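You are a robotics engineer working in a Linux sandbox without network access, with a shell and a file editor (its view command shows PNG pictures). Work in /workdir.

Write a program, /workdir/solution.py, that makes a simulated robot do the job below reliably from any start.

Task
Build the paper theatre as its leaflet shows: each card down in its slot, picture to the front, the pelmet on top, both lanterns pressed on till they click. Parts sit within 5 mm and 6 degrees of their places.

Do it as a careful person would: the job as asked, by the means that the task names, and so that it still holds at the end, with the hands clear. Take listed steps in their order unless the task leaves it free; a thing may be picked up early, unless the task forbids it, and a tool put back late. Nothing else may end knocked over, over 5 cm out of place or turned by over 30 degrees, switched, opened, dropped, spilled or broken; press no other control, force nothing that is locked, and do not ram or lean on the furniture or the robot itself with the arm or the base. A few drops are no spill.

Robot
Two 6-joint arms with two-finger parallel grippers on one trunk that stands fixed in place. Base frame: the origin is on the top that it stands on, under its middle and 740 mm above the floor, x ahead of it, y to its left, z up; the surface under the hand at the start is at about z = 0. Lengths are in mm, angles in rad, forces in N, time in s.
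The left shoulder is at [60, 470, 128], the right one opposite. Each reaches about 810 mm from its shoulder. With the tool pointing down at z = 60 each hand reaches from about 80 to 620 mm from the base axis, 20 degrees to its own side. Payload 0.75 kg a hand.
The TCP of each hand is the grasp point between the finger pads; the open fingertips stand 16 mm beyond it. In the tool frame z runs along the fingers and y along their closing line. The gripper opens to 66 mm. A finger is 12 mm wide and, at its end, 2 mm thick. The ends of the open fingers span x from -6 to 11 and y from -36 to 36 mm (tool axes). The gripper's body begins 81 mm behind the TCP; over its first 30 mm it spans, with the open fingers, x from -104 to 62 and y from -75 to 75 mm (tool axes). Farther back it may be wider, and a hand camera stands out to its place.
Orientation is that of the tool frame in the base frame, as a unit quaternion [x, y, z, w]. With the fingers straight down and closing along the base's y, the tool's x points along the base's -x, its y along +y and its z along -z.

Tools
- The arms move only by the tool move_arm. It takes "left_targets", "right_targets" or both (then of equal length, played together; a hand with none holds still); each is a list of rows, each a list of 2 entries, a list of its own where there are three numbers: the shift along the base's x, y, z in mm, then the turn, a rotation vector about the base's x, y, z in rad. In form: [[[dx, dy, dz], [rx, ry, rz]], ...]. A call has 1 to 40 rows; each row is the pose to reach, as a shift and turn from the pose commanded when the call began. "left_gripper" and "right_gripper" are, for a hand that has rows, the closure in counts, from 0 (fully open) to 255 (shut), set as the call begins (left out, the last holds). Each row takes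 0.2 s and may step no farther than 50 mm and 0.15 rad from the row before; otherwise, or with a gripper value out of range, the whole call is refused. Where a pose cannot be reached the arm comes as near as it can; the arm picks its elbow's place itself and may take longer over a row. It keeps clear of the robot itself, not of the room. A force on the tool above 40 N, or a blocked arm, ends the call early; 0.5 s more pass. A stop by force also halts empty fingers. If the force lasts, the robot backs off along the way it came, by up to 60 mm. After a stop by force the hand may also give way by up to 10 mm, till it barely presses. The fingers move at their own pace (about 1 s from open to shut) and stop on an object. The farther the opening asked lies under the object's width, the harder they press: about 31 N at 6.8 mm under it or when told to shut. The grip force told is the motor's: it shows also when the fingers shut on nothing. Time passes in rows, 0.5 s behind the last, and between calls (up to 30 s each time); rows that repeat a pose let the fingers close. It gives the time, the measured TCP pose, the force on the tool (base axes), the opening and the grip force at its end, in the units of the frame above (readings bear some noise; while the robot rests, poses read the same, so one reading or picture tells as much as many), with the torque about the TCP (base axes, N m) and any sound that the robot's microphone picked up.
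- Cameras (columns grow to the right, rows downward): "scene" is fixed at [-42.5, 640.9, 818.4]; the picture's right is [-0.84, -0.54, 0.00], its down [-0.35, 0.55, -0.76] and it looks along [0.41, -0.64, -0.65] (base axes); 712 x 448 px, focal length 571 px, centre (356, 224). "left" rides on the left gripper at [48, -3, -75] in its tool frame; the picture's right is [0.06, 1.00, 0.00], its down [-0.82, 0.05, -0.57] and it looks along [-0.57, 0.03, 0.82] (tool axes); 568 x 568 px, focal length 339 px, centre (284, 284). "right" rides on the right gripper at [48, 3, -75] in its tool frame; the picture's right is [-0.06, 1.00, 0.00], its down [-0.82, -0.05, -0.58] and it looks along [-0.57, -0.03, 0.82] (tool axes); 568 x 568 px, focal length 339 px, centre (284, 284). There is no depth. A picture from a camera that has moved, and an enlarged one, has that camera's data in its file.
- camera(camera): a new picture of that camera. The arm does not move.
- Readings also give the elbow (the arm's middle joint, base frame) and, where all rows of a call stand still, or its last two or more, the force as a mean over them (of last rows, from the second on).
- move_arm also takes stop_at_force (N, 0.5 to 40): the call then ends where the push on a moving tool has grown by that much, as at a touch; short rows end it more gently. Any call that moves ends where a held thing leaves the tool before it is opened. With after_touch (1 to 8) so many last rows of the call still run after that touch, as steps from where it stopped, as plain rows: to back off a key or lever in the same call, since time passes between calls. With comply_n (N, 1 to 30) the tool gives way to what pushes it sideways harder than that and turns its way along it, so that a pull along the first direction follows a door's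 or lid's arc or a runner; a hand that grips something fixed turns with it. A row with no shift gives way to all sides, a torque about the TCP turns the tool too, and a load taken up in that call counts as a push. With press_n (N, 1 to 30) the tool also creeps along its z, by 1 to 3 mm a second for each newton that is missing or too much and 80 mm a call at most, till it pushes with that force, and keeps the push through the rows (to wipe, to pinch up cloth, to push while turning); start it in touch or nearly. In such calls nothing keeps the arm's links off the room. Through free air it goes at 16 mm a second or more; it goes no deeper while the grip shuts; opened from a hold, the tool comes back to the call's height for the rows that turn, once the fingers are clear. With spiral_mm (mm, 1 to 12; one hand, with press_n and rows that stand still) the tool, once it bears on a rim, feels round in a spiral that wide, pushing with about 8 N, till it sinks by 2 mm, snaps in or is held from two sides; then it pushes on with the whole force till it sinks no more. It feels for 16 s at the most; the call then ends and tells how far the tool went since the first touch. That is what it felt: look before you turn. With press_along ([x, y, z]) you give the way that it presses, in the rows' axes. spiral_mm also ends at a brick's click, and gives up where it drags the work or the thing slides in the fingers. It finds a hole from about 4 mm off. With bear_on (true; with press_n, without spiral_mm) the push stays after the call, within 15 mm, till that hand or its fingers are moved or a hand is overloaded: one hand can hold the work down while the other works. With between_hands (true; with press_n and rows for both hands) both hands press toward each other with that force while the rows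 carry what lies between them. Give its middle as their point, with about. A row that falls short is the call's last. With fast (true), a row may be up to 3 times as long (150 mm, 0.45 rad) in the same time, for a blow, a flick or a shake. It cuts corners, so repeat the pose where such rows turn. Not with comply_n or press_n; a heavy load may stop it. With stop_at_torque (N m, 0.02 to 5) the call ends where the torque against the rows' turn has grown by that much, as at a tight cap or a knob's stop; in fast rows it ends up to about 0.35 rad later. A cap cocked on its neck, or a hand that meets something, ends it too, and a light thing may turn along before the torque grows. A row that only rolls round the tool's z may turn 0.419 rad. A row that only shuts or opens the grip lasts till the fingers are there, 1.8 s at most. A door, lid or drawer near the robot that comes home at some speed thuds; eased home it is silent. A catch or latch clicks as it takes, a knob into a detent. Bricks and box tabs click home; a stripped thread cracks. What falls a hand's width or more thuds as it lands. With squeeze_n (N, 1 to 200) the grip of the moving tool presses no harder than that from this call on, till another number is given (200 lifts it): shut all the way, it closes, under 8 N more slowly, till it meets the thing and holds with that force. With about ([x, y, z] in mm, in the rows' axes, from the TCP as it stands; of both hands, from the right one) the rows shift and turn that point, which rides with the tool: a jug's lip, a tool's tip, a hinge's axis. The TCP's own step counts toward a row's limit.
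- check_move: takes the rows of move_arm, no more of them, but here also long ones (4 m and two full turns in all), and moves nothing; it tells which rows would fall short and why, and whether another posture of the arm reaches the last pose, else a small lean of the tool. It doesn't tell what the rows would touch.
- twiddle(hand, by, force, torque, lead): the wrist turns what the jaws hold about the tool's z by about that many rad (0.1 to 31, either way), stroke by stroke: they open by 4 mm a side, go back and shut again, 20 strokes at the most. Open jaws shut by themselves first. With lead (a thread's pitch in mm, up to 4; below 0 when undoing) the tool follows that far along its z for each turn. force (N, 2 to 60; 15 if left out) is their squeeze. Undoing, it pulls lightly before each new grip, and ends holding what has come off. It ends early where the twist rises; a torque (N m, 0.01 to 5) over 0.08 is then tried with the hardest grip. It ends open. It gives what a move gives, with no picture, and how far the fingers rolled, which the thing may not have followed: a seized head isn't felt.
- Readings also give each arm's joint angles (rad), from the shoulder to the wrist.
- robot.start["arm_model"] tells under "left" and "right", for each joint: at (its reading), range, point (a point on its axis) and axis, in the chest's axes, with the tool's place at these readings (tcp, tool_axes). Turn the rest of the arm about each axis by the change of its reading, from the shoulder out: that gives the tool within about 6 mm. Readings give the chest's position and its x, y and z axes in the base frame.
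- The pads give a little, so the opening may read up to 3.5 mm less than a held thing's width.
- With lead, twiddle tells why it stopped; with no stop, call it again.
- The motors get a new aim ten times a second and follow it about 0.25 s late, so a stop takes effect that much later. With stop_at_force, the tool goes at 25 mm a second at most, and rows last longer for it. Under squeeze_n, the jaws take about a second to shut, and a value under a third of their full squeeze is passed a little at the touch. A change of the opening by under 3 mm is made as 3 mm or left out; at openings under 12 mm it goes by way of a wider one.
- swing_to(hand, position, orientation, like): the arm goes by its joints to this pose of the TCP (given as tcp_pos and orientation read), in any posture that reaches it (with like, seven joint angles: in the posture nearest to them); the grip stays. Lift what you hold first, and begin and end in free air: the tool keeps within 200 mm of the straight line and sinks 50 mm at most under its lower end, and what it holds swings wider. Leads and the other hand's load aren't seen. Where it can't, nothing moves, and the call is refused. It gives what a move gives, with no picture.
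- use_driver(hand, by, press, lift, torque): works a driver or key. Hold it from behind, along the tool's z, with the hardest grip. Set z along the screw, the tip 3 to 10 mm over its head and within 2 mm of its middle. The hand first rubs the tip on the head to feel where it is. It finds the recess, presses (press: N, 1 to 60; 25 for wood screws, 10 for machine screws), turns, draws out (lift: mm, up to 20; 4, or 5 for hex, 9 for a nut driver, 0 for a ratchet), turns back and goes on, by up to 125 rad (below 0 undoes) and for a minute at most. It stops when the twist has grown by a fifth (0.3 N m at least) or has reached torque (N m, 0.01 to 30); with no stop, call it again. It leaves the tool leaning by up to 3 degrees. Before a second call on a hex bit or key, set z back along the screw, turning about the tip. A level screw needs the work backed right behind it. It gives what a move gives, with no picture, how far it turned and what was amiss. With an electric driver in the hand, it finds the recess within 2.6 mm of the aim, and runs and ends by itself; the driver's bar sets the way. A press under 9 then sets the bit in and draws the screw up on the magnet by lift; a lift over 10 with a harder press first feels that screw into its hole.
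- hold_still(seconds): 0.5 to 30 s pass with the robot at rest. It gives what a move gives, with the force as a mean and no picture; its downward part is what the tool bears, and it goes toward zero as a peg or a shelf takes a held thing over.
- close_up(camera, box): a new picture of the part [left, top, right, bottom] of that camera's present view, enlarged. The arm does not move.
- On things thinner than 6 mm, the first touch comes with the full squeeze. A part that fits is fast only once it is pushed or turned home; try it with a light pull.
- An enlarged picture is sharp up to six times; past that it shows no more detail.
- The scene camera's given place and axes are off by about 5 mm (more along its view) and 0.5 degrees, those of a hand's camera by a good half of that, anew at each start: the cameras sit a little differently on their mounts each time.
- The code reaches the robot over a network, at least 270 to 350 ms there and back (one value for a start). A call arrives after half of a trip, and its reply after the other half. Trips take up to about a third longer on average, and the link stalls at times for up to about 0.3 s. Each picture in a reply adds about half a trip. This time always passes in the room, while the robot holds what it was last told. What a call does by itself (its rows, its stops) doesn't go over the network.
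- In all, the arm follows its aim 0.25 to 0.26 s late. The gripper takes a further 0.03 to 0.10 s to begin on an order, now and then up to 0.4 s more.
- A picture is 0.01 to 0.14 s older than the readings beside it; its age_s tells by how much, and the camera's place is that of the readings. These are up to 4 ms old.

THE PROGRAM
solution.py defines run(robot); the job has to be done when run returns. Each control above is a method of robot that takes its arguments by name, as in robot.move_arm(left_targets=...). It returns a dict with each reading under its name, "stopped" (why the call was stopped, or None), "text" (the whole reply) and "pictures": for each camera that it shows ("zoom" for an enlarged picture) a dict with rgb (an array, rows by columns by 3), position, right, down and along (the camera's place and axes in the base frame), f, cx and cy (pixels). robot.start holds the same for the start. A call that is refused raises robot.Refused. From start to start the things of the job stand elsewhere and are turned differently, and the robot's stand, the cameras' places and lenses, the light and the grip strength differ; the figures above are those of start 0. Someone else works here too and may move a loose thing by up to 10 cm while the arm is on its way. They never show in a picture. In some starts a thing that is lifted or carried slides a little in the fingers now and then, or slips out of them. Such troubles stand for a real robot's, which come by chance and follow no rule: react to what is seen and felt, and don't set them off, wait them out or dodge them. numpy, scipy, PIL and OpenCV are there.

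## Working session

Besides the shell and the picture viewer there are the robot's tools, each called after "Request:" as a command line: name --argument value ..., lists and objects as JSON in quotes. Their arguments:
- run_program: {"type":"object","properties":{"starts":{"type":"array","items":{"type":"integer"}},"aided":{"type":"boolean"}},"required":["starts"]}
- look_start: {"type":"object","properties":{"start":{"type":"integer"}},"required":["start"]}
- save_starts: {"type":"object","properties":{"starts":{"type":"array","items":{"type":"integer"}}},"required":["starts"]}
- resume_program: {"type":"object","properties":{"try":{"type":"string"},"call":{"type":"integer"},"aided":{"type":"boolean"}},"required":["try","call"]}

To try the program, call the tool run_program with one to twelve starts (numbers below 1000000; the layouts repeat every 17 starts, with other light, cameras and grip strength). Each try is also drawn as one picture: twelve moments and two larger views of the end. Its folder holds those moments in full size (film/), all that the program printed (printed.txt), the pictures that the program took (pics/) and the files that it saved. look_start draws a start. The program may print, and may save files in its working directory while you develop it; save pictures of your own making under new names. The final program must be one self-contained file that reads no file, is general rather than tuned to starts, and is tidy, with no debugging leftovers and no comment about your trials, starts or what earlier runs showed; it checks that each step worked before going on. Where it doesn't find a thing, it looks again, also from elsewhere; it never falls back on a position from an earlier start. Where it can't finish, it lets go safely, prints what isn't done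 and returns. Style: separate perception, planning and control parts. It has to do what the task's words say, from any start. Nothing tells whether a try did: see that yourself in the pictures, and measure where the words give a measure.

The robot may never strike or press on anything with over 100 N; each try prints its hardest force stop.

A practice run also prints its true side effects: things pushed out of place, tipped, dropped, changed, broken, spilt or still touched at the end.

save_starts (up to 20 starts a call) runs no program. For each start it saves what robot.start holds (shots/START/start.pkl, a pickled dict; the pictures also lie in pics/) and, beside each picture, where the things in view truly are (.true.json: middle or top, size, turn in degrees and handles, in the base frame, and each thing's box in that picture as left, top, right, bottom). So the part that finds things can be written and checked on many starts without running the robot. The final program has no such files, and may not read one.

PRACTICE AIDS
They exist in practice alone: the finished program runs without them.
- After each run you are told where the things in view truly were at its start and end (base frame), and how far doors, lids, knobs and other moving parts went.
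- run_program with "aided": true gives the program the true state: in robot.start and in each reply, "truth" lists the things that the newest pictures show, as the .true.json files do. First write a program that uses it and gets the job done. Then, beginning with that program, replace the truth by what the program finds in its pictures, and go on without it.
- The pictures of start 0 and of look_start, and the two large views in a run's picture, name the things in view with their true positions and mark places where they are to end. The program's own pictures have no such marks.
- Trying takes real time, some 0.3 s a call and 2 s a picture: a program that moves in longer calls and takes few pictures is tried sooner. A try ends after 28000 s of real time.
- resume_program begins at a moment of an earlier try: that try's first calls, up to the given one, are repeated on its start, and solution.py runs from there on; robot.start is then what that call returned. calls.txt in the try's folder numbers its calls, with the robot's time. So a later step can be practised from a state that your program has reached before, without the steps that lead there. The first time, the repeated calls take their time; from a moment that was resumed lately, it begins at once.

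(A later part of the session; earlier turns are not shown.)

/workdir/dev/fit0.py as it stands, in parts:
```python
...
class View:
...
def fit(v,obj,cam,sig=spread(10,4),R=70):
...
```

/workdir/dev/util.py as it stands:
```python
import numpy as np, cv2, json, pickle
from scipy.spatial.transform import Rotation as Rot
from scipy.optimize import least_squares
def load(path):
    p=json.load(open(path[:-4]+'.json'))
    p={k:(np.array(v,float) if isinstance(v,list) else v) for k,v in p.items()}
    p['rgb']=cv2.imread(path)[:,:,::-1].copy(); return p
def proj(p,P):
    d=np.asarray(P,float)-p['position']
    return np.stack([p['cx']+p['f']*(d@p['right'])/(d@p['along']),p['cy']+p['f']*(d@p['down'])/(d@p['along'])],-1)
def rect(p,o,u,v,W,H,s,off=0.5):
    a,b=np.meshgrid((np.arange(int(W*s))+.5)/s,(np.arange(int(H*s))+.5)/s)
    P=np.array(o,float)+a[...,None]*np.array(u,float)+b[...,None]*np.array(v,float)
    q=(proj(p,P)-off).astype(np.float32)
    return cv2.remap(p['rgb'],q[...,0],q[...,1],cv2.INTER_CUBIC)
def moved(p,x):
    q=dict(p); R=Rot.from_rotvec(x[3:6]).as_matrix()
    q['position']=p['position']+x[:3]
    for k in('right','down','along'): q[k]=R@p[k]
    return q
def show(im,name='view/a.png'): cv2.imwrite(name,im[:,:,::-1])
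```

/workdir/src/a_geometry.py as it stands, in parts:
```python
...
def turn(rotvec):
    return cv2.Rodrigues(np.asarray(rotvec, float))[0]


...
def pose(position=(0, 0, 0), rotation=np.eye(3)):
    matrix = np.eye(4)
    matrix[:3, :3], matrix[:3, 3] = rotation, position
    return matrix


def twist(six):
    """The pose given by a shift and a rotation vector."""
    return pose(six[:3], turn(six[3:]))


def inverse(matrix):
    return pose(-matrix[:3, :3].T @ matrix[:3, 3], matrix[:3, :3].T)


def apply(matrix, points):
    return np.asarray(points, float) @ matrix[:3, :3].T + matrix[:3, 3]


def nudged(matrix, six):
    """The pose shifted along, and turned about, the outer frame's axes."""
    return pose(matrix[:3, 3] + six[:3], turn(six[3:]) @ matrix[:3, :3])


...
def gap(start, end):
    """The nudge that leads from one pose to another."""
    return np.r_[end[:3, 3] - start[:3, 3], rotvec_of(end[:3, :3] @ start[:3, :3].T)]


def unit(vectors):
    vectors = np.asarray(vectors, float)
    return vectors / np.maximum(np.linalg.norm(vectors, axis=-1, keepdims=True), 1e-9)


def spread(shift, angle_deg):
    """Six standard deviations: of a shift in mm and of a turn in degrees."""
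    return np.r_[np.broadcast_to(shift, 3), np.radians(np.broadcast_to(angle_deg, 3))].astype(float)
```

```bash
cd /workdir && cat > src/b_chain.py <<'E'
class Chain:
    """The kinematics of one arm, as its motors read it."""

    def __init__(self, model, chest):
        moving = [i for i, axis in enumerate(model['axis']) if np.any(axis)]
        self.moving = moving
        self.rest = np.array(model['at'])[moving]
        self.limits = np.array(model['range'])[moving]
        self.points = apply(chest, np.array(model['point'])[moving])
        self.axes = unit(np.array(model['axis'])[moving]) @ chest[:3, :3].T
        self.home = chest @ pose(model['tcp'], Rotation.from_matrix(np.array(model['tool_axes']).T).as_matrix())

    def walk(self, joints):
        """The tool's pose, and each joint's place and axis."""
        carry, points, axes = np.eye(4), [], []
        for point, axis, angle in zip(self.points, self.axes, joints - self.rest):
            points.append(apply(carry, point))
            axes.append(carry[:3, :3] @ axis)
            rotation = turn(axis * angle)
            carry = carry @ pose(point - rotation @ point, rotation)
        return carry @ self.home, np.array(points), np.array(axes)

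    def forward(self, joints):
        return self.walk(joints)[0]

    def jacobian(self, joints):
        tool, points, axes = self.walk(joints)
        return tool, np.c_[np.cross(axes, tool[:3, 3] - points), axes].T

    def solve(self, target, seed):
        """The joint angles near the seed that reach the target, or None."""
        joints, scale = np.array(seed, float), np.r_[1, 1, 1, 200, 200, 200]
        for _ in range(40):
            tool, jacobian = self.jacobian(joints)
            error, jacobian = gap(tool, target) * scale, jacobian * scale[:, None]
            if np.abs(error).max() < 0.01:
                return joints
            step = np.linalg.solve(jacobian.T @ jacobian + np.eye(6), jacobian.T @ error)
            step *= min(1.0, 0.3 / np.abs(step).max())
            joints = np.clip(joints + step, self.limits[:, 0], self.limits[:, 1])
        return None
E
cat > dev/xarm.py <<'E'
class Link:
    def __init__(s,robot):
        s.r=robot; s.last=robot.start; s.log=[]
        chest=pose([0,0,128.])
        s.arms={h:XArm(s,h,Chain(robot.start['arm_model'][h],chest)) for h in('left','right')}
    def call(s,name,tag='',**k):
        r=getattr(s.r,name)(**k)
        if 'left_tcp_pos' in r: s.last=r
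        s.log.append(dict(name=name,tag=tag,k=k,pictures=r.get('pictures'),last={a:b for a,b in s.last.items() if a not in('pictures','text')},text=r['text'],cmd={h:a.cmd.copy() for h,a in s.arms.items()}))
        return r
    def cam(s,c,tag=''): return s.call('camera',tag,camera=c)['pictures'][c]
    def zoom(s,c,box,tag=''): return s.call('close_up',tag,camera=c,box=[int(v) for v in box])['pictures']['zoom']
    def zoomat(s,c,p,P,size,tag=''):
        d=np.array(P)-p['position']; z=d@p['along']; u=p['cx']+p['f']*(d@p['right'])/z; v=p['cy']+p['f']*(d@p['down'])/z
        H,W=p['rgb'].shape[:2]; r=min(H/2,size/2*p['f']/z); u=np.clip(u,r,W-r); v=np.clip(v,r,H-r)
        return s.zoom(c,[u-r,v-r,u+r,v+r],tag)
    def save(s): pickle.dump(dict(log=s.log,start=s.r.start),open('log.pkl','wb'))
class XArm:
    def __init__(s,l,h,ch):
        s.l,s.h,s.ch=l,h,ch; s.cmd=s.read()
        p=l.r.start['pictures'][h]
        s.mount=inverse(s.read())@pose(p['position'],Rotation.from_matrix(np.c_[p['right'],p['down'],p['along']]).as_matrix())
    def read(s): return pose(s.l.last[s.h+'_tcp_pos'],Rotation.from_quat(s.l.last[s.h+'_orientation']).as_matrix())
    def q(s): return s.ch.solve(s.read(),np.array(s.l.last[s.h+'_joint angles'])[s.ch.moving])
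    def send(s,poses,tag='',**k):
        rows=[[gap(s.cmd,p)[:3].tolist(),gap(s.cmd,p)[3:].tolist()] for p in poses]
        s.cmd=poses[-1]
        return s.l.call('move_arm',tag,**{s.h+'_targets':rows},**k)
    def go(s,T,hold=1,step=45,tag='',**k):
        d=gap(s.cmd,T); n=max(1,int(np.ceil(np.linalg.norm(d[:3])/step)),int(np.ceil(np.linalg.norm(d[3:])/0.14)))
        return s.send([nudged(s.cmd,d*i/n) for i in range(1,n+1)]+[T]*hold,tag,**k)
    def look(s,eye,target,lift=15):
        a=unit(np.array(target,float)-eye); r=unit(np.cross(Z,a)); R=np.c_[r,np.cross(a,r),a]@turn([-np.radians(lift),0,0])
        return pose(eye,R)@inverse(s.mount)
def tool(side,tilt=0.0,pitch=0.0):
    a=np.radians(side); x=np.array([np.cos(a),np.sin(a),0]); z=np.array([0,0,-1.]); y=np.cross(z,x)
    return turn([0,np.radians(pitch),0])@turn([np.radians(tilt),0,0])@np.c_[x,y,z]
def run(robot):
    l=Link(robot)
    try: body(l)
    finally: l.save()
E
cat > dev/e2.py <<'E'
def body(l):
    rng=np.random.default_rng(1)
    t={x['name']:np.array(x['centre']) for x in l.r.start['truth']}
    S=t['red pelmet']+[15,238,-5]
    R,L=l.arms['right'],l.arms['left']
    R.go(pose([300,-420,330],tool(180))); L.go(pose([300,300,300],tool(180)))
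    for a,sg in((R,-1),(L,1)):
        n=0
        for k in range(200):
            side=rng.choice([180,180+sg*-45,sg*90,sg*90,sg*90,-sg*135]) if 0 else [180,sg*135,sg*90,sg*90,sg*45][min(4,n//4)]
            T=pose(S+[rng.uniform(-70,40),sg*rng.uniform(-30,70),rng.uniform(130,220)],tool(side+rng.uniform(-10,10),-sg*rng.uniform(-5,35),rng.uniform(-10,10)))
            q=a.ch.solve(T,a.q())
            if q is None or q[2]<0.35 or abs(q[5])>2.8 or abs(q[3])>1.5 or q[4]<0.3: continue
            c=T@a.mount; d=apply(inverse(c),S)
            if not(-0.75<d[1]/d[2]<0.0 and abs(d[0]/d[2])<0.5): continue
            a.go(T,tag='big'); l.cam(a.h,'cal'); n+=1
            if n%4==1:
                for j in range(8):
                    dq=rng.choice([-1,1],6)*rng.uniform(0.02,0.03,6)*[1,1,1,1.5,1.5,1.5]
                    a.go(a.ch.forward(q+dq*(1 if j%2 else -1)),hold=2,tag='fric')
                    if j in(2,5): l.cam(a.h,'cal')
            if n>=20: break
        print(a.h,n)
        a.go(pose([300,sg*400,330],tool(180)))
E
(echo "import numpy as np, cv2, pickle, time"; echo "from scipy.spatial.transform import Rotation"; cat src/a_geometry.py src/b_chain.py dev/xarm.py) > dev/xhead.py; cat dev/xhead.py dev/e2.py > solution.py
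```

```text
(no output)
```

Request:
run_program --starts '[12,10]' --aided true

```text
start 12: the program ran to its end; ended at 238 s after 184 calls; force stops 0; side effects: none; picture: runs/005_start12/film.png
truly, at the start (base frame, mm): flower bed card middle [234.0, 128.0, 21.0], turned -90.0 degrees; goose card middle [284.0, 58.0, 37.0], turned -90.0 degrees; owl card middle [284.0, 198.0, 40.0], turned -90.0 degrees; cake card middle [284.0, 128.0, 45.0], turned -90.0 degrees; hills card middle [339.0, 128.0, 37.0], turned -90.0 degrees; night sky card middle [406.0, 128.0, 69.0], turned -90.0 degrees; blossom tree card middle [337.0, -278.0, 57.0], turned -90.0 degrees; blossom tree card middle [341.0, -418.0, 57.0], turned -90.0 degrees; fir tree card middle [337.0, -348.0, 60.0], turned -90.0 degrees; fir tree card middle [402.0, -423.0, 60.0], turned -90.0 degrees; curtain card middle [402.0, -351.0, 71.0], turned -90.0 degrees; curtain card middle [406.0, -265.0, 71.0], turned -90.0 degrees; red pelmet middle [284.0, -348.0, 25.0], turned -90.0 degrees; yellow lantern middle [244.0, -270.0, 27.0], turned -101.0 degrees; yellow lantern middle [244.0, -376.0, 27.0], turned -86.0 degrees; spacer strip middle [362.0, 450.0, 15.0], turned -90.0 degrees
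truly, at the end (base frame, mm): flower bed card middle [234.0, 128.0, 21.0], turned -90.0 degrees; goose card middle [284.0, 58.0, 37.0], turned -90.0 degrees; owl card middle [284.0, 198.0, 40.0], turned -90.0 degrees; cake card middle [284.0, 128.0, 45.0], turned -90.0 degrees; hills card middle [339.0, 128.0, 37.0], turned -90.0 degrees; night sky card middle [406.0, 128.0, 69.0], turned -90.0 degrees; blossom tree card middle [337.0, -278.0, 57.0], turned -90.0 degrees; blossom tree card middle [341.0, -418.0, 57.0], turned -90.0 degrees; fir tree card middle [337.0, -348.0, 60.0], turned -90.0 degrees; fir tree card middle [402.0, -423.0, 60.0], turned -90.0 degrees; curtain card middle [402.0, -351.0, 71.0], turned -90.0 degrees; curtain card middle [406.0, -265.0, 71.0], turned -90.0 degrees; red pelmet middle [284.0, -348.0, 25.0], turned -90.0 degrees; yellow lantern middle [244.0, -270.0, 27.0], turned -101.0 degrees; yellow lantern middle [244.0, -376.0, 27.0], turned -86.0 degrees; album front cover middle [312.0, 350.0, 18.0], turned -90.0 degrees
right 20
left 20

start 10: the program ran to its end; ended at 227 s after 184 calls; force stops 0; side effects: none; picture: runs/005_start10/film.png
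truly, at the start (base frame, mm): flower bed card middle [184.0, 178.0, 21.0], turned -90.0 degrees; goose card middle [234.0, 108.0, 37.0], turned -90.0 degrees; owl card middle [234.0, 248.0, 40.0], turned -90.0 degrees; cake card middle [234.0, 178.0, 45.0], turned -90.0 degrees; hills card middle [289.0, 178.0, 37.0], turned -90.0 degrees; night sky card middle [356.0, 178.0, 69.0], turned -90.0 degrees; blossom tree card middle [287.0, -228.0, 57.0], turned -90.0 degrees; blossom tree card middle [291.0, -368.0, 57.0], turned -90.0 degrees; fir tree card middle [287.0, -298.0, 60.0], turned -90.0 degrees; fir tree card middle [352.0, -373.0, 60.0], turned -90.0 degrees; curtain card middle [352.0, -301.0, 71.0], turned -90.0 degrees; curtain card middle [356.0, -215.0, 71.0], turned -90.0 degrees; red pelmet middle [234.0, -298.0, 25.0], turned -90.0 degrees; yellow lantern middle [189.0, -226.0, 27.0], turned -105.0 degrees; yellow lantern middle [183.0, -326.0, 24.0], turned 149.0 degrees; green album page middle [350.0, 395.0, 16.0], turned -90.0 degrees
truly, at the end (base frame, mm): flower bed card middle [184.0, 178.0, 21.0], turned -90.0 degrees; goose card middle [234.0, 108.0, 37.0], turned -90.0 degrees; owl card middle [234.0, 248.0, 40.0], turned -90.0 degrees; cake card middle [234.0, 178.0, 45.0], turned -90.0 degrees; hills card middle [289.0, 178.0, 37.0], turned -90.0 degrees; night sky card middle [356.0, 178.0, 69.0], turned -90.0 degrees; blossom tree card middle [287.0, -228.0, 57.0], turned -90.0 degrees; blossom tree card middle [291.0, -368.0, 57.0], turned -90.0 degrees; fir tree card middle [287.0, -298.0, 60.0], turned -90.0 degrees; fir tree card middle [352.0, -373.0, 60.0], turned -90.0 degrees; curtain card middle [352.0, -301.0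, 71.0], turned -90.0 degrees; curtain card middle [356.0, -215.0, 71.0], turned -90.0 degrees; red pelmet middle [234.0, -298.0, 25.0], turned -90.0 degrees; yellow lantern middle [189.0, -226.0, 27.0], turned -105.0 degrees; yellow lantern middle [183.0, -326.0, 24.0], turned 149.0 degrees; album front cover middle [262.0, 400.0, 18.0], turned -90.0 degrees
right 20
left 20
```

```bash
cd /workdir && cat > dev/an2.py <<'E'
import sys; sys.path.insert(0,'dev')
from fit0 import *
exec(open('src/b_chain.py').read())
np.set_printoptions(precision=2,suppress=True,linewidth=170)
out={}
for run,S in(('005_start12',[299,-110,20]),('005_start10',[249,-60,20])):
    D=pickle.load(open(f'runs/{run}/log.pkl','rb'))
    for h in('right','left'):
        ch=Chain(D['start']['arm_model'][h],pose([0,0,128.]))
        rows=[];cal=[]; prev=None
        for l in D['log']:
            if l['k'].get('camera')!=h and h+'_targets' not in l['k']: continue
            T=pose(l['last'][h+'_tcp_pos'],Rotation.from_quat(l['last'][h+'_orientation']).as_matrix())
            qr=np.array(l['last'][h+'_joint angles'])[ch.moving]
            q=ch.solve(T,qr); qc=ch.solve(l['cmd'][h],qr)
            if l['name']=='move_arm':
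                if prev is not None and qc is not None and q is not None: rows.append((l['tag'],q,qc,q-prev,qr))
                prev=q
            else:
                v=View(l['pictures'][h]); cam,e,ok,_,ID=fit(v,pose(S),v.pose,sig=spread(20,8))
                cal.append((q,T,v.pose,cam,ok.sum(),np.median(np.abs(e[ok])),np.sign(rows[-1][3])))
        out[run,h]=(rows,cal,ch.__dict__)
        lag=np.array([r[2]-r[1] for r in rows])*1000; mv=np.array([r[3] for r in rows]); fr=np.array([r[0]=='fric' for r in rows])
        print(run,h,'read-ik',np.mean([r[1]-r[4] for r in rows],0)*1000,np.std([r[1]-r[4] for r in rows],0)*1000)
        for j in range(6):
            s=''
            for m in(fr,~fr):
                for sg in(1,-1):
                    k=m&(mv[:,j]*sg>0.006); s+=f' | {k.sum():2d} {lag[k,j].mean():6.2f} {lag[k,j].std():5.2f}'
            print(j,s)
pickle.dump(out,open('dev/cal.pkl','wb'))
E
python3 dev/an2.py
```

```text
005_start12 right read-ik [ 0.04  0.25 -0.21  0.12  0.04 -0.09] [0.85 0.85 1.13 1.08 1.36 1.26]
0  | 13   4.06  6.38 | 13   1.19  6.15 | 11   4.53  5.52 |  9  -1.20  5.30
1  | 10   6.64  6.54 | 10 -26.56  8.21 |  8   6.93  6.25 |  9 -20.77 12.43
2  | 12   7.40  8.48 | 10  -0.51  9.12 | 13   7.62  8.20 |  7  -6.13  8.44
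3  | 14  -2.61  9.86 | 15  -7.45  9.59 | 13  -3.10  9.46 |  8  -8.46 11.32
4  | 15  -3.28 10.39 | 16 -13.64  7.11 |  8  -6.54 10.15 | 12  -9.29  6.63
5  | 15   7.07  9.35 | 16  -1.73  9.03 | 12   2.39  8.09 |  9  -0.52  6.05
005_start12 left read-ik [-0.05 -0.42  0.91  0.04 -0.46 -0.42] [0.71 1.23 2.3  1.08 1.91 1.21]
0  | 12   0.64  4.59 | 13  -3.71  4.34 | 10   1.26  5.25 | 10  -4.65  6.99
1  |  9   1.91  7.98 |  7 -38.20  8.26 | 10  10.66  8.02 | 10 -31.29 13.63
2  | 12   1.33 20.12 | 16 -17.19 12.05 | 11  -5.21 13.67 | 10 -30.99 17.01
3  | 11   4.59 10.71 | 15  -7.57 13.73 | 11   4.01 14.03 | 10  -3.62 11.35
4  | 15   8.85 11.84 | 18  -3.96 13.36 | 11  17.23 10.58 | 10  -3.67  9.10
5  | 15   4.58 10.59 | 10  -1.68  9.32 | 10  -1.64  8.23 |  9  -0.92 10.23
005_start10 right read-ik [ 0.15 -0.23  0.12 -0.25 -0.5   0.19] [0.79 0.94 1.28 1.18 1.32 1.5 ]
0  | 12   5.10  4.64 | 12   1.32  4.29 | 12   5.60  5.96 |  9   1.49  4.18
1  | 11   8.75  7.17 |  9 -24.82  9.38 |  8   6.46  8.21 | 11 -21.39 11.63
2  | 12   7.36  8.97 | 11  -7.59 10.72 | 14   5.32 11.70 |  6  -9.57 11.06
3  | 10  -5.61 10.23 | 15 -12.60 11.65 | 13  -6.47 10.01 |  7 -14.83 11.37
4  | 14  -1.77 10.43 | 15 -11.40 10.55 |  7  -3.92 12.28 | 14 -10.24  8.57
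5  | 16   7.33  7.84 | 17   2.43  7.05 | 12   4.97  9.80 |  9   5.76  5.21
005_start10 left read-ik [ 0.08 -0.05  0.21  0.32  0.03 -0.29] [0.71 1.21 2.17 1.01 1.65 0.84]
0  |  9   2.07  4.37 | 12  -1.44  4.33 | 10   3.05  6.21 | 10  -2.89  4.43
1  | 10   3.75  7.33 | 13 -34.20  3.83 | 11   0.78 10.56 |  9 -32.09 11.93
2  |  9   1.55 10.18 |  9  -3.79  9.78 | 11   3.80  6.95 | 10  -8.23 20.58
3  | 10   4.91 12.19 | 14   1.18 10.56 | 13   0.27 12.71 |  8  -3.04 14.22
4  | 15   4.12  8.52 | 14  -2.41  9.18 | 10   2.82 13.47 | 10  -7.15  8.24
5  | 12  -1.12  7.15 | 15  -5.03  6.55 |  8  -1.64  6.54 | 11  -1.90  9.41
```

```bash
cd /workdir && cat > dev/an3.py <<'E'
import sys; sys.path.insert(0,'dev')
from fit0 import *
exec(open('src/b_chain.py').read())
np.set_printoptions(precision=1,suppress=True,linewidth=170,formatter={'float':lambda v:f'{v:6.1f}'})
D=pickle.load(open(f'runs/005_start12/log.pkl','rb')); h='right'
ch=Chain(D['start']['arm_model'][h],pose([0,0,128.])); prev=None;n=0
for l in D['log']:
    if h+'_targets' not in l['k']: continue
    T=pose(l['last'][h+'_tcp_pos'],Rotation.from_quat(l['last'][h+'_orientation']).as_matrix())
    qr=np.array(l['last'][h+'_joint angles'])[ch.moving]
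    q=ch.solve(T,qr); qc=ch.solve(l['cmd'][h],qr)
    J=ch.jacobian(q)[1]; tau=J.T@np.r_[l['last'][h+'_contact_force'],np.array(l['last'][h+'_moment'])*1000]/1000
    if prev is not None: print(l['tag'][:1],(qc-prev)*1000,(qc-q)*1000,tau, l['last']['stopped'] or '', len(l['k'][h+'_targets']))
    prev=qc; n+=1
    if n>27: break
print(l['text'])
E
python3 dev/an3.py
```

```text
b [ 679.8  307.1  254.8   66.2 -679.4  502.5] [  -7.0   10.5  -10.3   13.5   -1.8   -8.8] [  -0.4    0.1    2.6   -0.3    2.0   -0.0]  8
f [  20.3  -27.5   25.4   34.9  -41.8  -34.5] [  -4.7  -15.7   -0.8   10.9   -1.6  -19.7] [  -0.4   -0.4   -4.7   -0.0   -2.7    0.0]  3
f [ -42.3    4.9    2.1  -69.2    4.5  -10.2] [  -6.1  -11.2    2.3    0.9    1.7   -5.5] [  -0.0   -0.0   -1.0    0.1   -0.7    0.1]  3
f [  -0.7    1.0    2.2   -3.5   69.0    5.4] [  -6.9   -9.9    4.1    4.7    8.5   -1.6] [   0.0   -0.5   -2.8    0.1   -1.9   -0.0]  3
f [   2.4   46.9  -54.3   68.7    7.9   82.1] [  -5.8    4.6  -10.2   13.9    4.7  -11.2] [  -0.3    0.9    4.9   -0.5    2.6   -0.1]  3
f [  45.5  -50.4   -2.9    1.3    2.7  -83.0] [  -1.4  -23.4  -10.1    8.2    3.0  -10.0] [  -0.2    2.8    1.8   -0.2   -0.3    0.0]  4
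f [  -3.2   45.9   56.1  -75.1    0.9   77.3] [  -6.1   14.7    2.5    7.1    1.2   -1.3] [   0.2   -1.7   -1.6    0.1   -0.3   -0.0]  4
f [ -49.1    7.5  -51.4   76.1  -82.7  -79.2] [  -5.9   11.0   -6.9   13.8  -12.1  -11.6] [   0.3    1.1    5.0   -0.2    3.1    0.0]  4
f [  56.1   -4.1   48.7  -63.6   -0.5   -1.7] [   3.5    6.7    3.4    5.0   -8.1  -11.7] [  -0.5   -1.3   -3.2   -0.1   -1.5    0.1]  3
b [-188.2 -118.5  -11.7  272.1 -119.9   26.2] [  -1.7  -15.4   -8.6   14.4   -8.6   -6.3] [   0.4    3.1    2.3   -0.4    0.5   -0.1]  5
b [ 227.4  345.9 -544.0 -257.6  376.2  372.4] [  -0.0    1.8   -6.0    9.2   -1.6   -1.4] [  -0.4    2.3    5.9   -0.2    3.5   -0.0]  3
b [  21.2   -3.8  126.1  -18.1  -38.0   79.1] [  -0.1   -3.8    1.2   10.0   -1.0   -0.5] [  -0.3   -1.1   -1.6   -0.0   -0.7   -0.0]  2
b [  -9.0 -376.0  515.1  185.1 -354.0 -1124.0] [  -2.3  -19.1   -0.9   -2.4   -0.0   -4.3] [  -0.2   -0.2   -4.9    0.3   -2.8   -0.0]  9
f [ -23.4  -25.4   22.0  -44.9   33.7  -33.9] [  -2.5  -17.3   -0.4    0.2    6.5   -5.4] [  -0.8   -0.1   -4.4    0.1   -3.1    0.0]  3
f [  -3.6    4.1    1.8    8.6    6.3   70.7] [  -1.2  -12.5   -0.6   -2.8    1.1    6.3] [  -0.3   -0.3   -4.3    0.1   -2.7   -0.1]  3
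f [  50.6   -3.2   -0.1    4.7  -73.0  -71.1] [  -8.8  -16.0   -4.4    4.1   -1.8  -16.6] [  -0.3    0.4   -2.3    0.2   -1.4    0.1]  3
f [ -53.4   -3.3    4.2   -9.7   72.0   78.0] [  -8.6  -15.7   -2.4   -0.6    4.3   -2.4] [  -0.2    0.3   -3.3    0.2   -2.6    0.0]  4
f [   4.8    5.6   -6.6    3.8  -80.7   -9.3] [  -1.1  -10.6   -7.4    0.3   -6.1  -10.6] [  -0.4    1.4    0.4   -0.3   -0.1   -0.0]  3
f [  54.5   46.1    1.6   80.3   73.6  -75.4] [   7.9   12.0   -6.4   -0.1   -2.0    1.3] [   0.3    1.1    4.2   -0.4    1.9   -0.0]  4
f [ -58.1   -0.1  -52.7   -3.3  -72.3   78.8] [  -7.1   10.3   -7.8    2.9   -5.6   -7.1] [   0.6    1.1    4.8   -0.3    2.9   -0.0]  4
f [  50.4  -53.8    2.2  -74.8   80.0   -2.1] [  -0.4  -18.3   -5.8   -4.4   10.3   -5.7] [  -0.7    1.6   -1.5   -0.1   -2.0    0.1]  3
b [-132.4   61.2  181.3  316.3 -358.9 -304.7] [  -9.9   14.7    1.4    6.5   -2.2  -14.0] [   0.4   -2.2   -1.9    0.4   -0.0   -0.0]  3
b [ 133.3  369.3 -647.8 -597.4  748.7  325.8] [   3.5   13.9  -18.4   -6.0    6.5    0.5] [  -0.5    1.3    5.2    0.1    3.0   -0.0]  6
b [ -55.5 -260.8  409.2  203.8 -316.0   56.0] [  -0.6  -21.0    9.1   -0.2  -13.4    1.1] [   0.2   -0.0   -4.7    0.2   -2.9   -0.0]  4
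b [-189.1  -58.2  -45.9  215.4 -112.2 -1013.4] [   9.0  -20.1   -5.9  -11.9  -11.2    6.6] [   0.5    2.0    1.8   -0.1    0.6   -0.0]  7
f [ -27.7   25.3  -26.1  -30.5   32.8  -40.1] [   6.7    2.7   -1.0  -17.9  -14.8    6.9] [   1.1    1.2    4.9   -0.1    2.5    0.1]  3
f [   6.2   -0.2   47.6  -10.3  -66.9   72.1] [  12.4    2.4   10.7  -16.2  -18.0   18.2] [  -0.2   -1.9   -1.9    0.3   -0.2    0.0]  3
clock: 55.5
left_tcp_pos: [302.5, 301.2, 300.1]
left_orientation: [0.0, 1.0, 0.005, -0.001]
left_contact_force: [1.6, -1.2, 0.7]
left_mean force: [1.92, -0.88, 0.25]
left_moment: [-0.04, 0.0, -0.04]
left_gripper_width: 65.9
left_gripper_force: 0.0
left_joint angles: [0.614, -0.182, 0.0, 1.532, -0.009, 1.799, 0.611]
left_elbow: [63.1, 467.9, 434.0]
right_tcp_pos: [338.7, -164.6, 190.7]
right_orientation: [-0.655, 0.724, 0.124, 0.178]
right_contact_force: [1.2, 0.1, 5.5]
right_mean force: [1.9, -0.08, 5.99]
right_moment: [-0.12, 0.34, 0.12]
right_gripper_width: 65.9
right_gripper_force: 0.0
right_joint angles: [0.71, -0.038, 0.0, 1.805, 0.295, 1.035, -0.869]
right_elbow: [96.8, -439.0, 430.1]
right joints allow a turn about the tool's z of: [3.84, -2.094]
chest position: [0.0, 0.0, 127.9]
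chest axes: [[1.0, 0.0, 0.0], [0.0, 1.0, 0.0], [0.0, 0.0, 1.0]]
```

```bash
cd /workdir && cat > dev/e3.py <<'E'
def body(l):
    rng=np.random.default_rng(1)
    S=np.array([299,-110,20.])
    a=l.arms['right']
    T=pose(S+[0,0,110],tool(-90))
    a.go(T,tag='big'); q=a.ch.solve(T,a.q())
    for n,tag in((1,'fast'),(4,'mid'),(12,'slow')):
        for k in range(8):
            s=1 if k%2 else -1
            q0=a.ch.solve(a.cmd,a.q())
            q1=q+s*np.array([.02,.035,.025,.03,.03,.03])
            a.send([a.ch.forward(q0+(q1-q0)*i/n) for i in range(1,n+1)]+[a.ch.forward(q1)]*2,tag=tag)
    l.call('hold_still','still',seconds=3)
    for k in range(24):
        q0=a.ch.solve(a.cmd,a.q()); q1=q0+(0.006 if k<12 else -0.006)
        a.send([a.ch.forward(q0+(q1-q0)*i/3) for i in range(1,4)]+[a.ch.forward(q1)],tag='creep')
    for k in range(4):
        a.go(pose(S+[-50,-150,200],tool(180,20)),tag='away')
        a.go(a.ch.forward(q-0.03),tag='back'); a.go(T,step=3,tag='T')
    for k in range(3):
        l.call('swing_to','swing',hand='right',position=T[:3,3].tolist(),orientation=Rotation.from_matrix(T[:3,:3]).as_quat().tolist())
        a.cmd=T
        a.go(a.ch.forward(q-0.03),tag='back'); a.go(T,step=3,tag='T')
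E
cat dev/xhead.py dev/e3.py > solution.py
cat > dev/an3.py <<'E'
import sys; sys.path.insert(0,'dev')
from fit0 import *
exec(open('src/b_chain.py').read())
np.set_printoptions(precision=1,suppress=True,linewidth=170,formatter={'float':lambda v:f'{v:5.1f}'})
D=pickle.load(open(f'runs/{sys.argv[1]}/log.pkl','rb')); h='right'
ch=Chain(D['start']['arm_model'][h],pose([0,0,128.])); prev=None;n=0
for l in D['log']:
    T=pose(l['last'][h+'_tcp_pos'],Rotation.from_quat(l['last'][h+'_orientation']).as_matrix())
    qr=np.array(l['last'][h+'_joint angles'])[ch.moving]
    q=ch.solve(T,qr); qc=ch.solve(l['cmd'][h],qr)
    if l['tag'] not in('away','back'): print(l['tag'][:2],(qc-q)*1000,gap(T,l['cmd'][h])[:3],np.array(l['last'].get(h+'_mean force',l['last'][h+'_contact_force'])))
E
```

```text
(no output)
```

Request:
run_program --starts '[12]' --aided true

```text
start 12: the program crashed; ended at 5 s after 3 calls; force stops 0; side effects: none; picture: runs/006_start12/film.png
truly, at the start (base frame, mm): flower bed card middle [234.0, 128.0, 21.0], turned -90.0 degrees; goose card middle [284.0, 58.0, 37.0], turned -90.0 degrees; owl card middle [284.0, 198.0, 40.0], turned -90.0 degrees; cake card middle [284.0, 128.0, 45.0], turned -90.0 degrees; hills card middle [339.0, 128.0, 37.0], turned -90.0 degrees; night sky card middle [406.0, 128.0, 69.0], turned -90.0 degrees; blossom tree card middle [337.0, -278.0, 57.0], turned -90.0 degrees; blossom tree card middle [341.0, -418.0, 57.0], turned -90.0 degrees; fir tree card middle [337.0, -348.0, 60.0], turned -90.0 degrees; fir tree card middle [402.0, -423.0, 60.0], turned -90.0 degrees; curtain card middle [402.0, -351.0, 71.0], turned -90.0 degrees; curtain card middle [406.0, -265.0, 71.0], turned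 -90.0 degrees; red pelmet middle [284.0, -348.0, 25.0], turned -90.0 degrees; yellow lantern middle [244.0, -270.0, 27.0], turned -101.0 degrees; yellow lantern middle [244.0, -376.0, 27.0], turned -86.0 degrees; spacer strip middle [362.0, 450.0, 15.0], turned -90.0 degrees
truly, at the end (base frame, mm): flower bed card middle [234.0, 128.0, 21.0], turned -90.0 degrees; goose card middle [284.0, 58.0, 37.0], turned -90.0 degrees; owl card middle [284.0, 198.0, 40.0], turned -90.0 degrees; cake card middle [284.0, 128.0, 45.0], turned -90.0 degrees; hills card middle [339.0, 128.0, 37.0], turned -90.0 degrees; night sky card middle [406.0, 128.0, 69.0], turned -90.0 degrees; fir tree card middle [402.0, -423.0, 60.0], turned -90.0 degrees; curtain card middle [402.0, -351.0, 71.0], turned -90.0 degrees; curtain card middle [406.0, -265.0, 71.0], turned -90.0 degrees; red pelmet middle [284.0, -348.0, 25.0], turned -90.0 degrees; yellow lantern middle [244.0, -270.0, 27.0], turned -101.0 degrees; yellow lantern middle [244.0, -376.0, 27.0], turned -86.0 degrees; theatre stage middle [299.0, -110.0, 15.0], turned -90.0 degrees; spacer strip middle [362.0, 450.0, 15.0], turned -90.0 degrees; spacer strip middle [362.0, 500.0, 15.0], turned -90.0 degrees; theatre leaflet middle [578.0, -110.0, 133.0], turned -91.0 degrees
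Traceback (most recent call last):
  File "solution.py", line 139, in run
    try: body(l)
         ~~~~^^^
  File "solution.py", line 152, in body
    a.send([a.ch.forward(q0+(q1-q0)*i/n) for i in range(1,n+1)]+[a.ch.forward(q1)]*2,tag=tag)
    ~~~~~~^^^^^^^^^^^^^^^^^^^^^^^^^^^^^^^^^^^^^^^^^^^^^^^^^^^^^^^^^^^^^^^^^^^^^^^^^^^^^^^^^^^
  File "solution.py", line 127, in send
    return s.l.call('move_arm',tag,**{s.h+'_targets':rows},**k)
           ~~~~~~~~^^^^^^^^^^^^^^^^^^^^^^^^^^^^^^^^^^^^^^^^^^^^
  File "solution.py", line 106, in call
    r=getattr(s.r,name)(**k)
Refused: row 1 steps farther than a row can; nothing moved
```

```bash
cd /workdir && python3 dev/an3.py 006_start12
```

```text
bi [  3.5  11.3 -22.0 -10.5   0.4   0.4] [  3.7   4.6   1.5] [ -8.1 -14.1  -2.1]
fa [ -1.0 -24.3 -20.0 -13.7  -1.8   2.0] [  5.5   2.5  17.0] [ -1.0  -0.1  -6.3]
```

```bash
cd /workdir && sed -i 's/\[.02,.035,.025,.03,.03,.03\]/[.02,.035,-.03,.03,.03,.03]/' dev/e3.py && cat dev/xhead.py dev/e3.py > solution.py
```

```text
(no output)
```

Request:
run_program --starts '[12]' --aided true

```text
start 12: the program ran to its end; ended at 163 s after 71 calls; force stops 0; side effects: none; picture: runs/007_start12/film.png
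truly, at the start (base frame, mm): flower bed card middle [234.0, 128.0, 21.0], turned -90.0 degrees; goose card middle [284.0, 58.0, 37.0], turned -90.0 degrees; owl card middle [284.0, 198.0, 40.0], turned -90.0 degrees; cake card middle [284.0, 128.0, 45.0], turned -90.0 degrees; hills card middle [339.0, 128.0, 37.0], turned -90.0 degrees; night sky card middle [406.0, 128.0, 69.0], turned -90.0 degrees; blossom tree card middle [337.0, -278.0, 57.0], turned -90.0 degrees; blossom tree card middle [341.0, -418.0, 57.0], turned -90.0 degrees; fir tree card middle [337.0, -348.0, 60.0], turned -90.0 degrees; fir tree card middle [402.0, -423.0, 60.0], turned -90.0 degrees; curtain card middle [402.0, -351.0, 71.0], turned -90.0 degrees; curtain card middle [406.0, -265.0, 71.0], turned -90.0 degrees; red pelmet middle [284.0, -348.0, 25.0], turned -90.0 degrees; yellow lantern middle [244.0, -270.0, 27.0], turned -101.0 degrees; yellow lantern middle [244.0, -376.0, 27.0], turned -86.0 degrees; spacer strip middle [362.0, 450.0, 15.0], turned -90.0 degrees
truly, at the end (base frame, mm): flower bed card middle [234.0, 128.0, 21.0], turned -90.0 degrees; goose card middle [284.0, 58.0, 37.0], turned -90.0 degrees; owl card middle [284.0, 198.0, 40.0], turned -90.0 degrees; cake card middle [284.0, 128.0, 45.0], turned -90.0 degrees; hills card middle [339.0, 128.0, 37.0], turned -90.0 degrees; night sky card middle [406.0, 128.0, 69.0], turned -90.0 degrees; fir tree card middle [402.0, -423.0, 60.0], turned -90.0 degrees; curtain card middle [402.0, -351.0, 71.0], turned -90.0 degrees; curtain card middle [406.0, -265.0, 71.0], turned -90.0 degrees; red pelmet middle [284.0, -348.0, 25.0], turned -90.0 degrees; yellow lantern middle [244.0, -270.0, 27.0], turned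 -101.0 degrees; yellow lantern middle [244.0, -376.0, 27.0], turned -86.0 degrees; theatre stage middle [299.0, -110.0, 15.0], turned -90.0 degrees; spacer strip middle [362.0, 450.0, 15.0], turned -90.0 degrees; spacer strip middle [362.0, 500.0, 15.0], turned -90.0 degrees; spacer strip middle [362.0, 550.0, 15.0], turned -90.0 degrees
```

```bash
cd /workdir && python3 dev/an3.py 007_start12
```

```text
bi [  3.4  11.5 -23.3 -10.5   1.5   3.1] [  3.8   4.7   1.8] [ -8.1 -14.0  -2.1]
fa [ -3.0 -24.1  -6.6 -10.2   0.3  -2.7] [  3.6  -0.5  12.3] [  8.7  14.0   1.6]
fa [  2.8  16.4 -22.1  -6.3   1.5   6.9] [  3.0   4.7  -0.8] [ -8.2 -14.3  -3.7]
fa [ -1.5 -23.6  -2.8 -13.0  -7.5   1.1] [  3.8   0.0  11.0] [  9.7  15.7   1.0]
fa [  8.6   6.2 -10.2 -11.8   2.9   8.2] [ -0.1   2.5   0.2] [ -8.5 -14.0  -3.6]
fa [  0.1 -36.5   3.9 -12.9  -1.2   1.2] [  1.5  -2.1  14.6] [ 10.2  15.8   1.1]
fa [  4.6   2.7 -12.5  -8.3   6.0   6.5] [  0.8   2.0   2.4] [ -8.3 -13.7  -3.7]
fa [ -1.4 -31.2   0.5 -12.6  -1.2   3.8] [  2.5  -1.7  13.3] [ 10.3  16.1   0.7]
fa [  4.0   4.5  -9.8  -8.3   1.4   8.5] [  1.1   2.0   0.8] [ -8.6 -14.3  -3.8]
mi [  2.0 -27.8  -0.1 -10.6  -4.3   6.8] [  1.4   0.0  12.0] [ 10.9  16.0   0.9]
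mi [  6.6  13.1 -17.1  -7.4   4.0   9.4] [  0.8   3.9  -0.8] [ -7.6 -13.3  -3.2]
mi [  2.4 -25.2   1.6 -10.6  -8.5   7.3] [  1.5   0.4  10.4] [ 10.2  16.4   1.3]
mi [  7.0  12.8 -19.3  -6.9   8.4  11.3] [  0.4   3.8  -0.0] [ -8.9 -14.9  -4.1]
mi [ -0.1 -28.1   3.6 -15.4 -10.9   6.0] [  3.1  -0.8  11.1] [ 10.3  16.5   1.0]
mi [  6.8   7.3 -14.6  -6.2   2.9  12.2] [  0.3   3.7   1.0] [ -8.7 -14.6  -3.9]
mi [  0.2 -32.2   8.6 -15.7 -13.8   0.7] [  2.6  -1.4  11.4] [ 10.6  16.5   1.4]
mi [  5.8  10.0 -11.0  -7.8  -0.9   8.6] [  0.8   3.1  -1.2] [ -8.5 -14.9  -3.5]
sl [ -0.7 -28.9   2.3 -13.3  -9.2  -0.8] [  3.0  -0.7  11.8] [  9.7  15.7   0.6]
sl [  6.6  10.2 -13.6  -9.8   1.8   7.2] [  0.9   3.2  -0.6] [ -9.1 -15.1  -4.1]
sl [ -0.8 -29.4   8.5 -11.3 -15.2   4.4] [  2.4  -0.9  10.2] [ 10.2  15.9   1.2]
sl [  5.9  15.0 -21.3  -7.3   6.3  10.3] [  1.4   4.3  -0.4] [ -8.7 -14.5  -3.8]
sl [  2.6 -30.5   4.8 -15.7 -11.6   0.3] [  2.1  -0.3  11.8] [ 10.4  16.2   1.3]
sl [  5.4   8.1 -10.5  -8.7  -3.4   4.2] [  1.3   3.2  -0.6] [ -8.8 -14.6  -4.0]
sl [  1.0 -28.4   0.9 -13.0  -6.3   6.5] [  2.2  -0.4  12.0] [ 10.5  16.6   1.0]
sl [  4.4   6.9  -9.3  -6.8  -3.8   4.2] [  1.2   3.0  -0.4] [ -7.8 -13.8  -3.3]
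st [  3.8   5.7  -6.8  -6.8  -5.1   3.5] [  1.2   2.5  -0.6] [ -5.9 -10.1  -1.7]
cr [  7.6  12.4  -5.4  -7.3   4.3   8.9] [ -1.3   1.4  -3.8] [  2.0   2.1   4.8]
cr [  5.6  12.3  -2.6  -8.7  -1.2   8.4] [ -0.2   1.0  -4.6] [  2.0   1.6   5.2]
cr [  2.2  12.1  -4.1  -5.9   1.0   1.8] [  0.6   0.5  -4.1] [  1.3   2.2   4.6]
cr [  4.8  10.3  -7.3 -10.1   1.8   7.0] [  0.7   1.2  -2.5] [ -2.3  -5.4   1.1]
cr [  3.8  11.0  -4.0  -6.5   2.2   5.2] [ -0.1   0.5  -3.6] [  2.2   1.6   5.1]
cr [  3.7  13.8  -4.6  -4.3   6.8   6.3] [ -0.8  -0.0  -4.4] [  2.3   0.9   4.9]
cr [  3.9  10.4  -1.6  -5.8   2.4   2.7] [ -0.6  -0.1  -3.9] [  1.3   1.7   3.9]
cr [  2.3   9.6   0.1  -1.1   3.5   4.6] [ -1.2  -0.6  -3.9] [  2.4   1.2   4.2]
cr [  4.5  12.3  -8.1  -8.7   5.4   6.3] [  0.2   0.7  -3.0] [ -1.2  -2.6   3.1]
cr [  3.0  15.4  -6.0  -7.1   7.3   8.9] [ -0.0  -0.4  -4.6] [  1.5   0.2   3.9]
cr [  6.0  12.0  -6.5  -7.9   3.8   6.8] [ -0.5   0.9  -3.3] [  1.8   1.7   5.2]
cr [  3.7  13.5  -5.7  -5.9   6.4   5.9] [ -0.4  -0.1  -3.8] [  1.2   1.5   5.3]
cr [  0.2   6.2 -12.7 -11.1  -4.3   2.0] [  3.9   2.8   0.0] [ -4.9  -9.9  -0.9]
cr [ -0.6  -0.5 -14.5  -9.5   0.9  -0.4] [  3.9   2.6   3.5] [ -6.0  -9.1  -3.2]
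cr [ -0.1  -6.0 -17.1 -13.7  -1.4  -0.4] [  5.1   3.5   6.2] [ -3.7  -5.7  -3.6]
cr [ -0.2 -12.5 -13.5 -10.6  -4.3  -3.0] [  4.5   3.5   8.0] [ -3.3  -5.1  -5.0]
cr [ -4.0 -18.1 -18.1  -7.3  -2.0 -10.4] [  5.9   4.1  11.7] [ -0.4   0.8  -5.5]
cr [  3.0 -24.2 -12.4 -10.4  -8.3   5.4] [  3.8   4.8  12.7] [ -0.9  -1.1  -6.5]
cr [  0.9 -29.9 -14.9 -13.8  -2.2   1.5] [  4.9   3.7  16.0] [  0.2   1.2  -6.8]
cr [  2.1 -31.2 -12.9  -9.0  -1.0   1.2] [  3.2   3.6  16.3] [  0.4   2.6  -6.8]
cr [  1.9 -29.4 -12.0 -15.7  -2.9  -0.6] [  4.4   2.8  15.4] [ -1.7   0.4  -7.6]
cr [  0.8 -30.1 -12.2 -16.7  -4.9   4.0] [  5.1   2.7  15.9] [ -0.3   0.6  -8.3]
cr [  3.3 -31.0 -12.0 -15.5  -5.5   6.0] [  4.0   3.3  16.4] [ -0.5   0.5  -7.4]
cr [  0.7 -29.0 -11.7 -13.1  -9.2   1.0] [  4.8   3.3  15.6] [  1.0   3.9  -5.4]
T [  5.4   9.6   1.2  -6.5  -1.4   5.5] [ -0.9   0.6  -4.5] [  1.4   1.7   5.2]
T [  7.6  13.6  -5.4 -10.5   1.9   7.2] [ -0.4   1.6  -4.3] [  1.4   0.8   4.8]
T [  4.0   8.5  -3.0  -9.3   0.4   4.7] [  0.5   0.6  -2.8] [ -0.2  -1.8   2.1]
T [  4.8   9.3   2.7  -6.9  -4.5   6.4] [ -0.5   0.6  -4.8] [  1.6   0.8   4.3]
sw [  1.7  -0.9  -1.0  -0.4  -0.0   1.8] [ -0.4   0.6   0.7] [  1.2   0.4   6.3]
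T [  1.8  -1.3   0.6   0.4   2.7   3.1] [ -1.1  -0.1   0.4] [  1.2   0.8   4.5]
sw [  1.9  -2.0   0.2  -0.0   1.8   3.3] [ -0.9   0.1   0.8] [  0.7  -0.6   3.8]
T [  1.5  -2.3  -0.4   4.9   5.8   0.3] [ -1.9   0.0   1.1] [  2.2   0.5   4.6]
sw [  1.4  -1.6  -2.4   4.9   7.2   0.2] [ -1.7   0.2   1.4] [  0.7   1.1   3.9]
T [  2.5  -3.6   0.9   4.0   1.9   4.3] [ -1.9   0.5   1.3] [  0.0  -2.2   2.5]
```

```bash
cd /workdir && cat > dev/an4.py <<'E'
import sys; sys.path.insert(0,'dev')
from fit0 import *
exec(open('src/b_chain.py').read())
np.set_printoptions(precision=2,suppress=True,linewidth=170)
out=pickle.load(open('dev/cal.pkl','rb'))
def grav(ch,q):
    T,P,A=ch.walk(q)
    # unit masses at the tool, the wrist and the elbow
    ms=[(apply(T,[-10,0,-110]),0.9,6),(P[4]*.6+P[2]*.4,0.7,3),(P[2]*.7+P[1]*.3,0.8,2)]
    return np.array([sum(m*9.81*np.cross(c-P[j],-Z)@A[j]/1000 for c,m,n in ms if j<n) for j in range(6)])
for key,(rows,cal,chd) in out.items():
    ch=Chain.__new__(Chain); ch.__dict__=chd
    cal=[c for c in cal if c[4]>100 and c[5]<0.4]
    G=[grav(ch,c[0]) for c in cal]
    for name,use in(('off+mount',[1,1,0,0,0]),('+flex',[1,1,1,0,0]),('+base',[1,1,1,1,0]),('+lash',[1,1,1,1,1])):
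        m=np.repeat(use,6)
        def res(x,full=False):
            x=x*m; r=[]
            for (q,T,cp,cam,n,e,sg),g in zip(cal,G):
                Tt=nudged(np.eye(4),x[18:24])@ch.forward(q+x[:6]+x[12:18]*g+x[24:]*sg)
                mount=inverse(ch.forward(q))@cp
                meas=cam@inverse(twist(x[6:12]))@inverse(mount)
                r.append(gap(Tt,meas))
            r=np.array(r)
            if full: return r
            return np.r_[(r/spread(.3,.1)).ravel(),x/np.r_[[.1]*6,spread(4,1),[.05]*6,spread(5,1),[.02]*6]]
        s=least_squares(res,np.zeros(30),loss='soft_l1'); r=res(s.x,True); x=s.x*m
        print(key,len(cal),name,'mad',1.48*np.median(np.abs(r[:,:3]),0),1.48*np.degrees(np.median(np.abs(r[:,3:]),0)),'max',np.abs(r[:,:3]).max().round(1))
        if name in('+flex','+lash'): print('    off',np.degrees(x[:6]),'mount',x[6:9],np.degrees(x[9:12]),'flex',np.degrees(x[12:18]),'\n    base',x[18:21],np.degrees(x[21:24]),'lash',np.degrees(x[24:]))
    e=np.array([gap(c[1],c[3]@inverse(c[2])@c[1]) for c in cal]); print('  raw',e[:,:3].mean(0),e[:,:3].std(0),np.degrees(e[:,3:].mean(0)),np.degrees(e[:,3:].std(0)))
E
python3 dev/an4.py
```

```text
('005_start12', 'right') 30 off+mount mad [0.51 0.45 0.51] [0.13 0.16 0.07] max 2.1
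('005_start12', 'right') 30 +flex mad [0.55 0.39 0.31] [0.15 0.21 0.06] max 2.1
    off [-1.13 -1.21  1.5   2.86 -0.95  1.4 ] mount [ 2.19 -3.65  2.23] [-0.3  -0.25  0.31] flex [-0.    0.07 -0.09  0.38  0.55 -1.18] 
    base [ 0. -0.  0.] [-0.  0. -0.] lash [ 0. -0. -0. -0.  0. -0.]
('005_start12', 'right') 30 +base mad [0.27 0.3  0.22] [0.09 0.11 0.03] max 1.3
('005_start12', 'right') 30 +lash mad [0.24 0.3  0.22] [0.11 0.1  0.04] max 1.4
    off [-0.62  0.08 -0.49  2.58 -0.46  2.14] mount [ 1.67 -2.53  0.7 ] [-0.22 -0.11 -0.01] flex [-0.    0.02  0.11 -0.07 -0.23  0.18] 
    base [-0.29 -2.53 -0.57] [ 0.38  0.01 -0.21] lash [-0.   -0.   -0.01  0.01  0.01 -0.01]
  raw [-3.47 -0.45 -2.51] [1.39 1.47 1.4 ] [ 2.33  2.11 -3.46] [0.31 0.31 0.24]
('005_start12', 'left') 30 off+mount mad [0.58 0.36 0.24] [0.16 0.13 0.14] max 1.9
('005_start12', 'left') 30 +flex mad [0.62 0.3  0.24] [0.15 0.18 0.1 ] max 1.8
    off [-1.46 -0.41  1.23  2.76  1.68  0.63] mount [ 0.72 -2.58 -6.25] [-0.23  0.15 -0.45] flex [-0.    0.02 -0.14  0.29 -0.37 -2.27] 
    base [ 0. -0.  0.] [ 0. -0. -0.] lash [ 0.  0. -0.  0. -0.  0.]
('005_start12', 'left') 30 +base mad [0.21 0.32 0.2 ] [0.1  0.12 0.02] max 1.5
('005_start12', 'left') 30 +lash mad [0.23 0.32 0.23] [0.1  0.12 0.03] max 1.6
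    off [-1.4  -0.03  0.02  2.74  2.08  1.65] mount [ 0.48 -0.29 -9.11] [-0.12  0.03 -0.17] flex [-0.    0.02 -0.01 -0.04 -0.43 -0.43] 
    base [ 1.9   1.71 -5.18] [-0.27 -0.39 -0.52] lash [-0.   -0.01  0.    0.   -0.   -0.01]
  raw [ 1.96 13.03  0.55] [3.26 1.84 1.58] [0.38 3.68 1.99] [0.35 0.3  0.41]
('005_start10', 'right') 30 off+mount mad [0.43 0.81 0.6 ] [0.07 0.14 0.03] max 1.4
('005_start10', 'right') 30 +flex mad [0.35 0.55 0.26] [0.12 0.07 0.05] max 1.5
    off [-0.61  1.17 -1.55 -0.23  2.23 -2.13] mount [ 1.59 -0.28 -2.46] [-0.1   0.02  0.09] flex [-0.   -0.05  0.25 -0.57 -0.06 -0.14] 
    base [-0. -0.  0.] [0. 0. 0.] lash [ 0.  0. -0.  0. -0. -0.]
('005_start10', 'right') 30 +base mad [0.29 0.21 0.22] [0.06 0.07 0.02] max 0.8
('005_start10', 'right') 30 +lash mad [0.26 0.25 0.17] [0.07 0.07 0.03] max 0.7
    off [-0.76  0.4  -0.21  0.08  2.41 -1.34] mount [ 1.88 -0.07 -2.85] [-0.17  0.07 -0.13] flex [ 0.    0.03  0.07  0.22 -0.15 -0.44] 
    base [ 1.89  0.9  -0.54] [ 0.32 -0.47  0.74] lash [ 0.01 -0.01 -0.01  0.02 -0.01  0.01]
  raw [ 0.78 -6.98 -2.71] [1.2  1.62 1.39] [-2.14  0.69  1.67] [0.37 0.32 0.27]
('005_start10', 'left') 30 off+mount mad [1.21 0.58 0.43] [0.22 0.27 0.19] max 2.9
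('005_start10', 'left') 30 +flex mad [1.14 0.63 0.51] [0.21 0.29 0.1 ] max 2.9
    off [-1.56 -1.01 -1.01  2.63  2.03 -5.58] mount [ 0.28 -3.07  4.08] [-0.28 -0.3  -0.04] flex [-0.    0.05  0.27  0.62  0.49 -3.48] 
    base [-0. -0.  0.] [0. 0. 0.] lash [-0.  0.  0.  0.  0.  0.]
('005_start10', 'left') 30 +base mad [0.75 0.45 0.35] [0.13 0.25 0.04] max 2.8
('005_start10', 'left') 30 +lash mad [0.75 0.42 0.31] [0.12 0.25 0.06] max 2.7
    off [-1.22 -1.8  -0.    2.21  2.7  -4.53] mount [-0.04 -0.17  0.16] [-0.16 -0.2   0.07] flex [ 0.    0.06  0.   -0.   -0.28 -2.09] 
    base [ 1.81 -0.25 -9.66] [-0.08  0.31 -0.64] lash [ 0.02 -0.01  0.    0.   -0.    0.01]
  raw [ 1.98  8.04 -0.07] [1.17 0.9  1.2 ] [-0.03  1.62 -4.49] [0.59 0.83 0.35]
```

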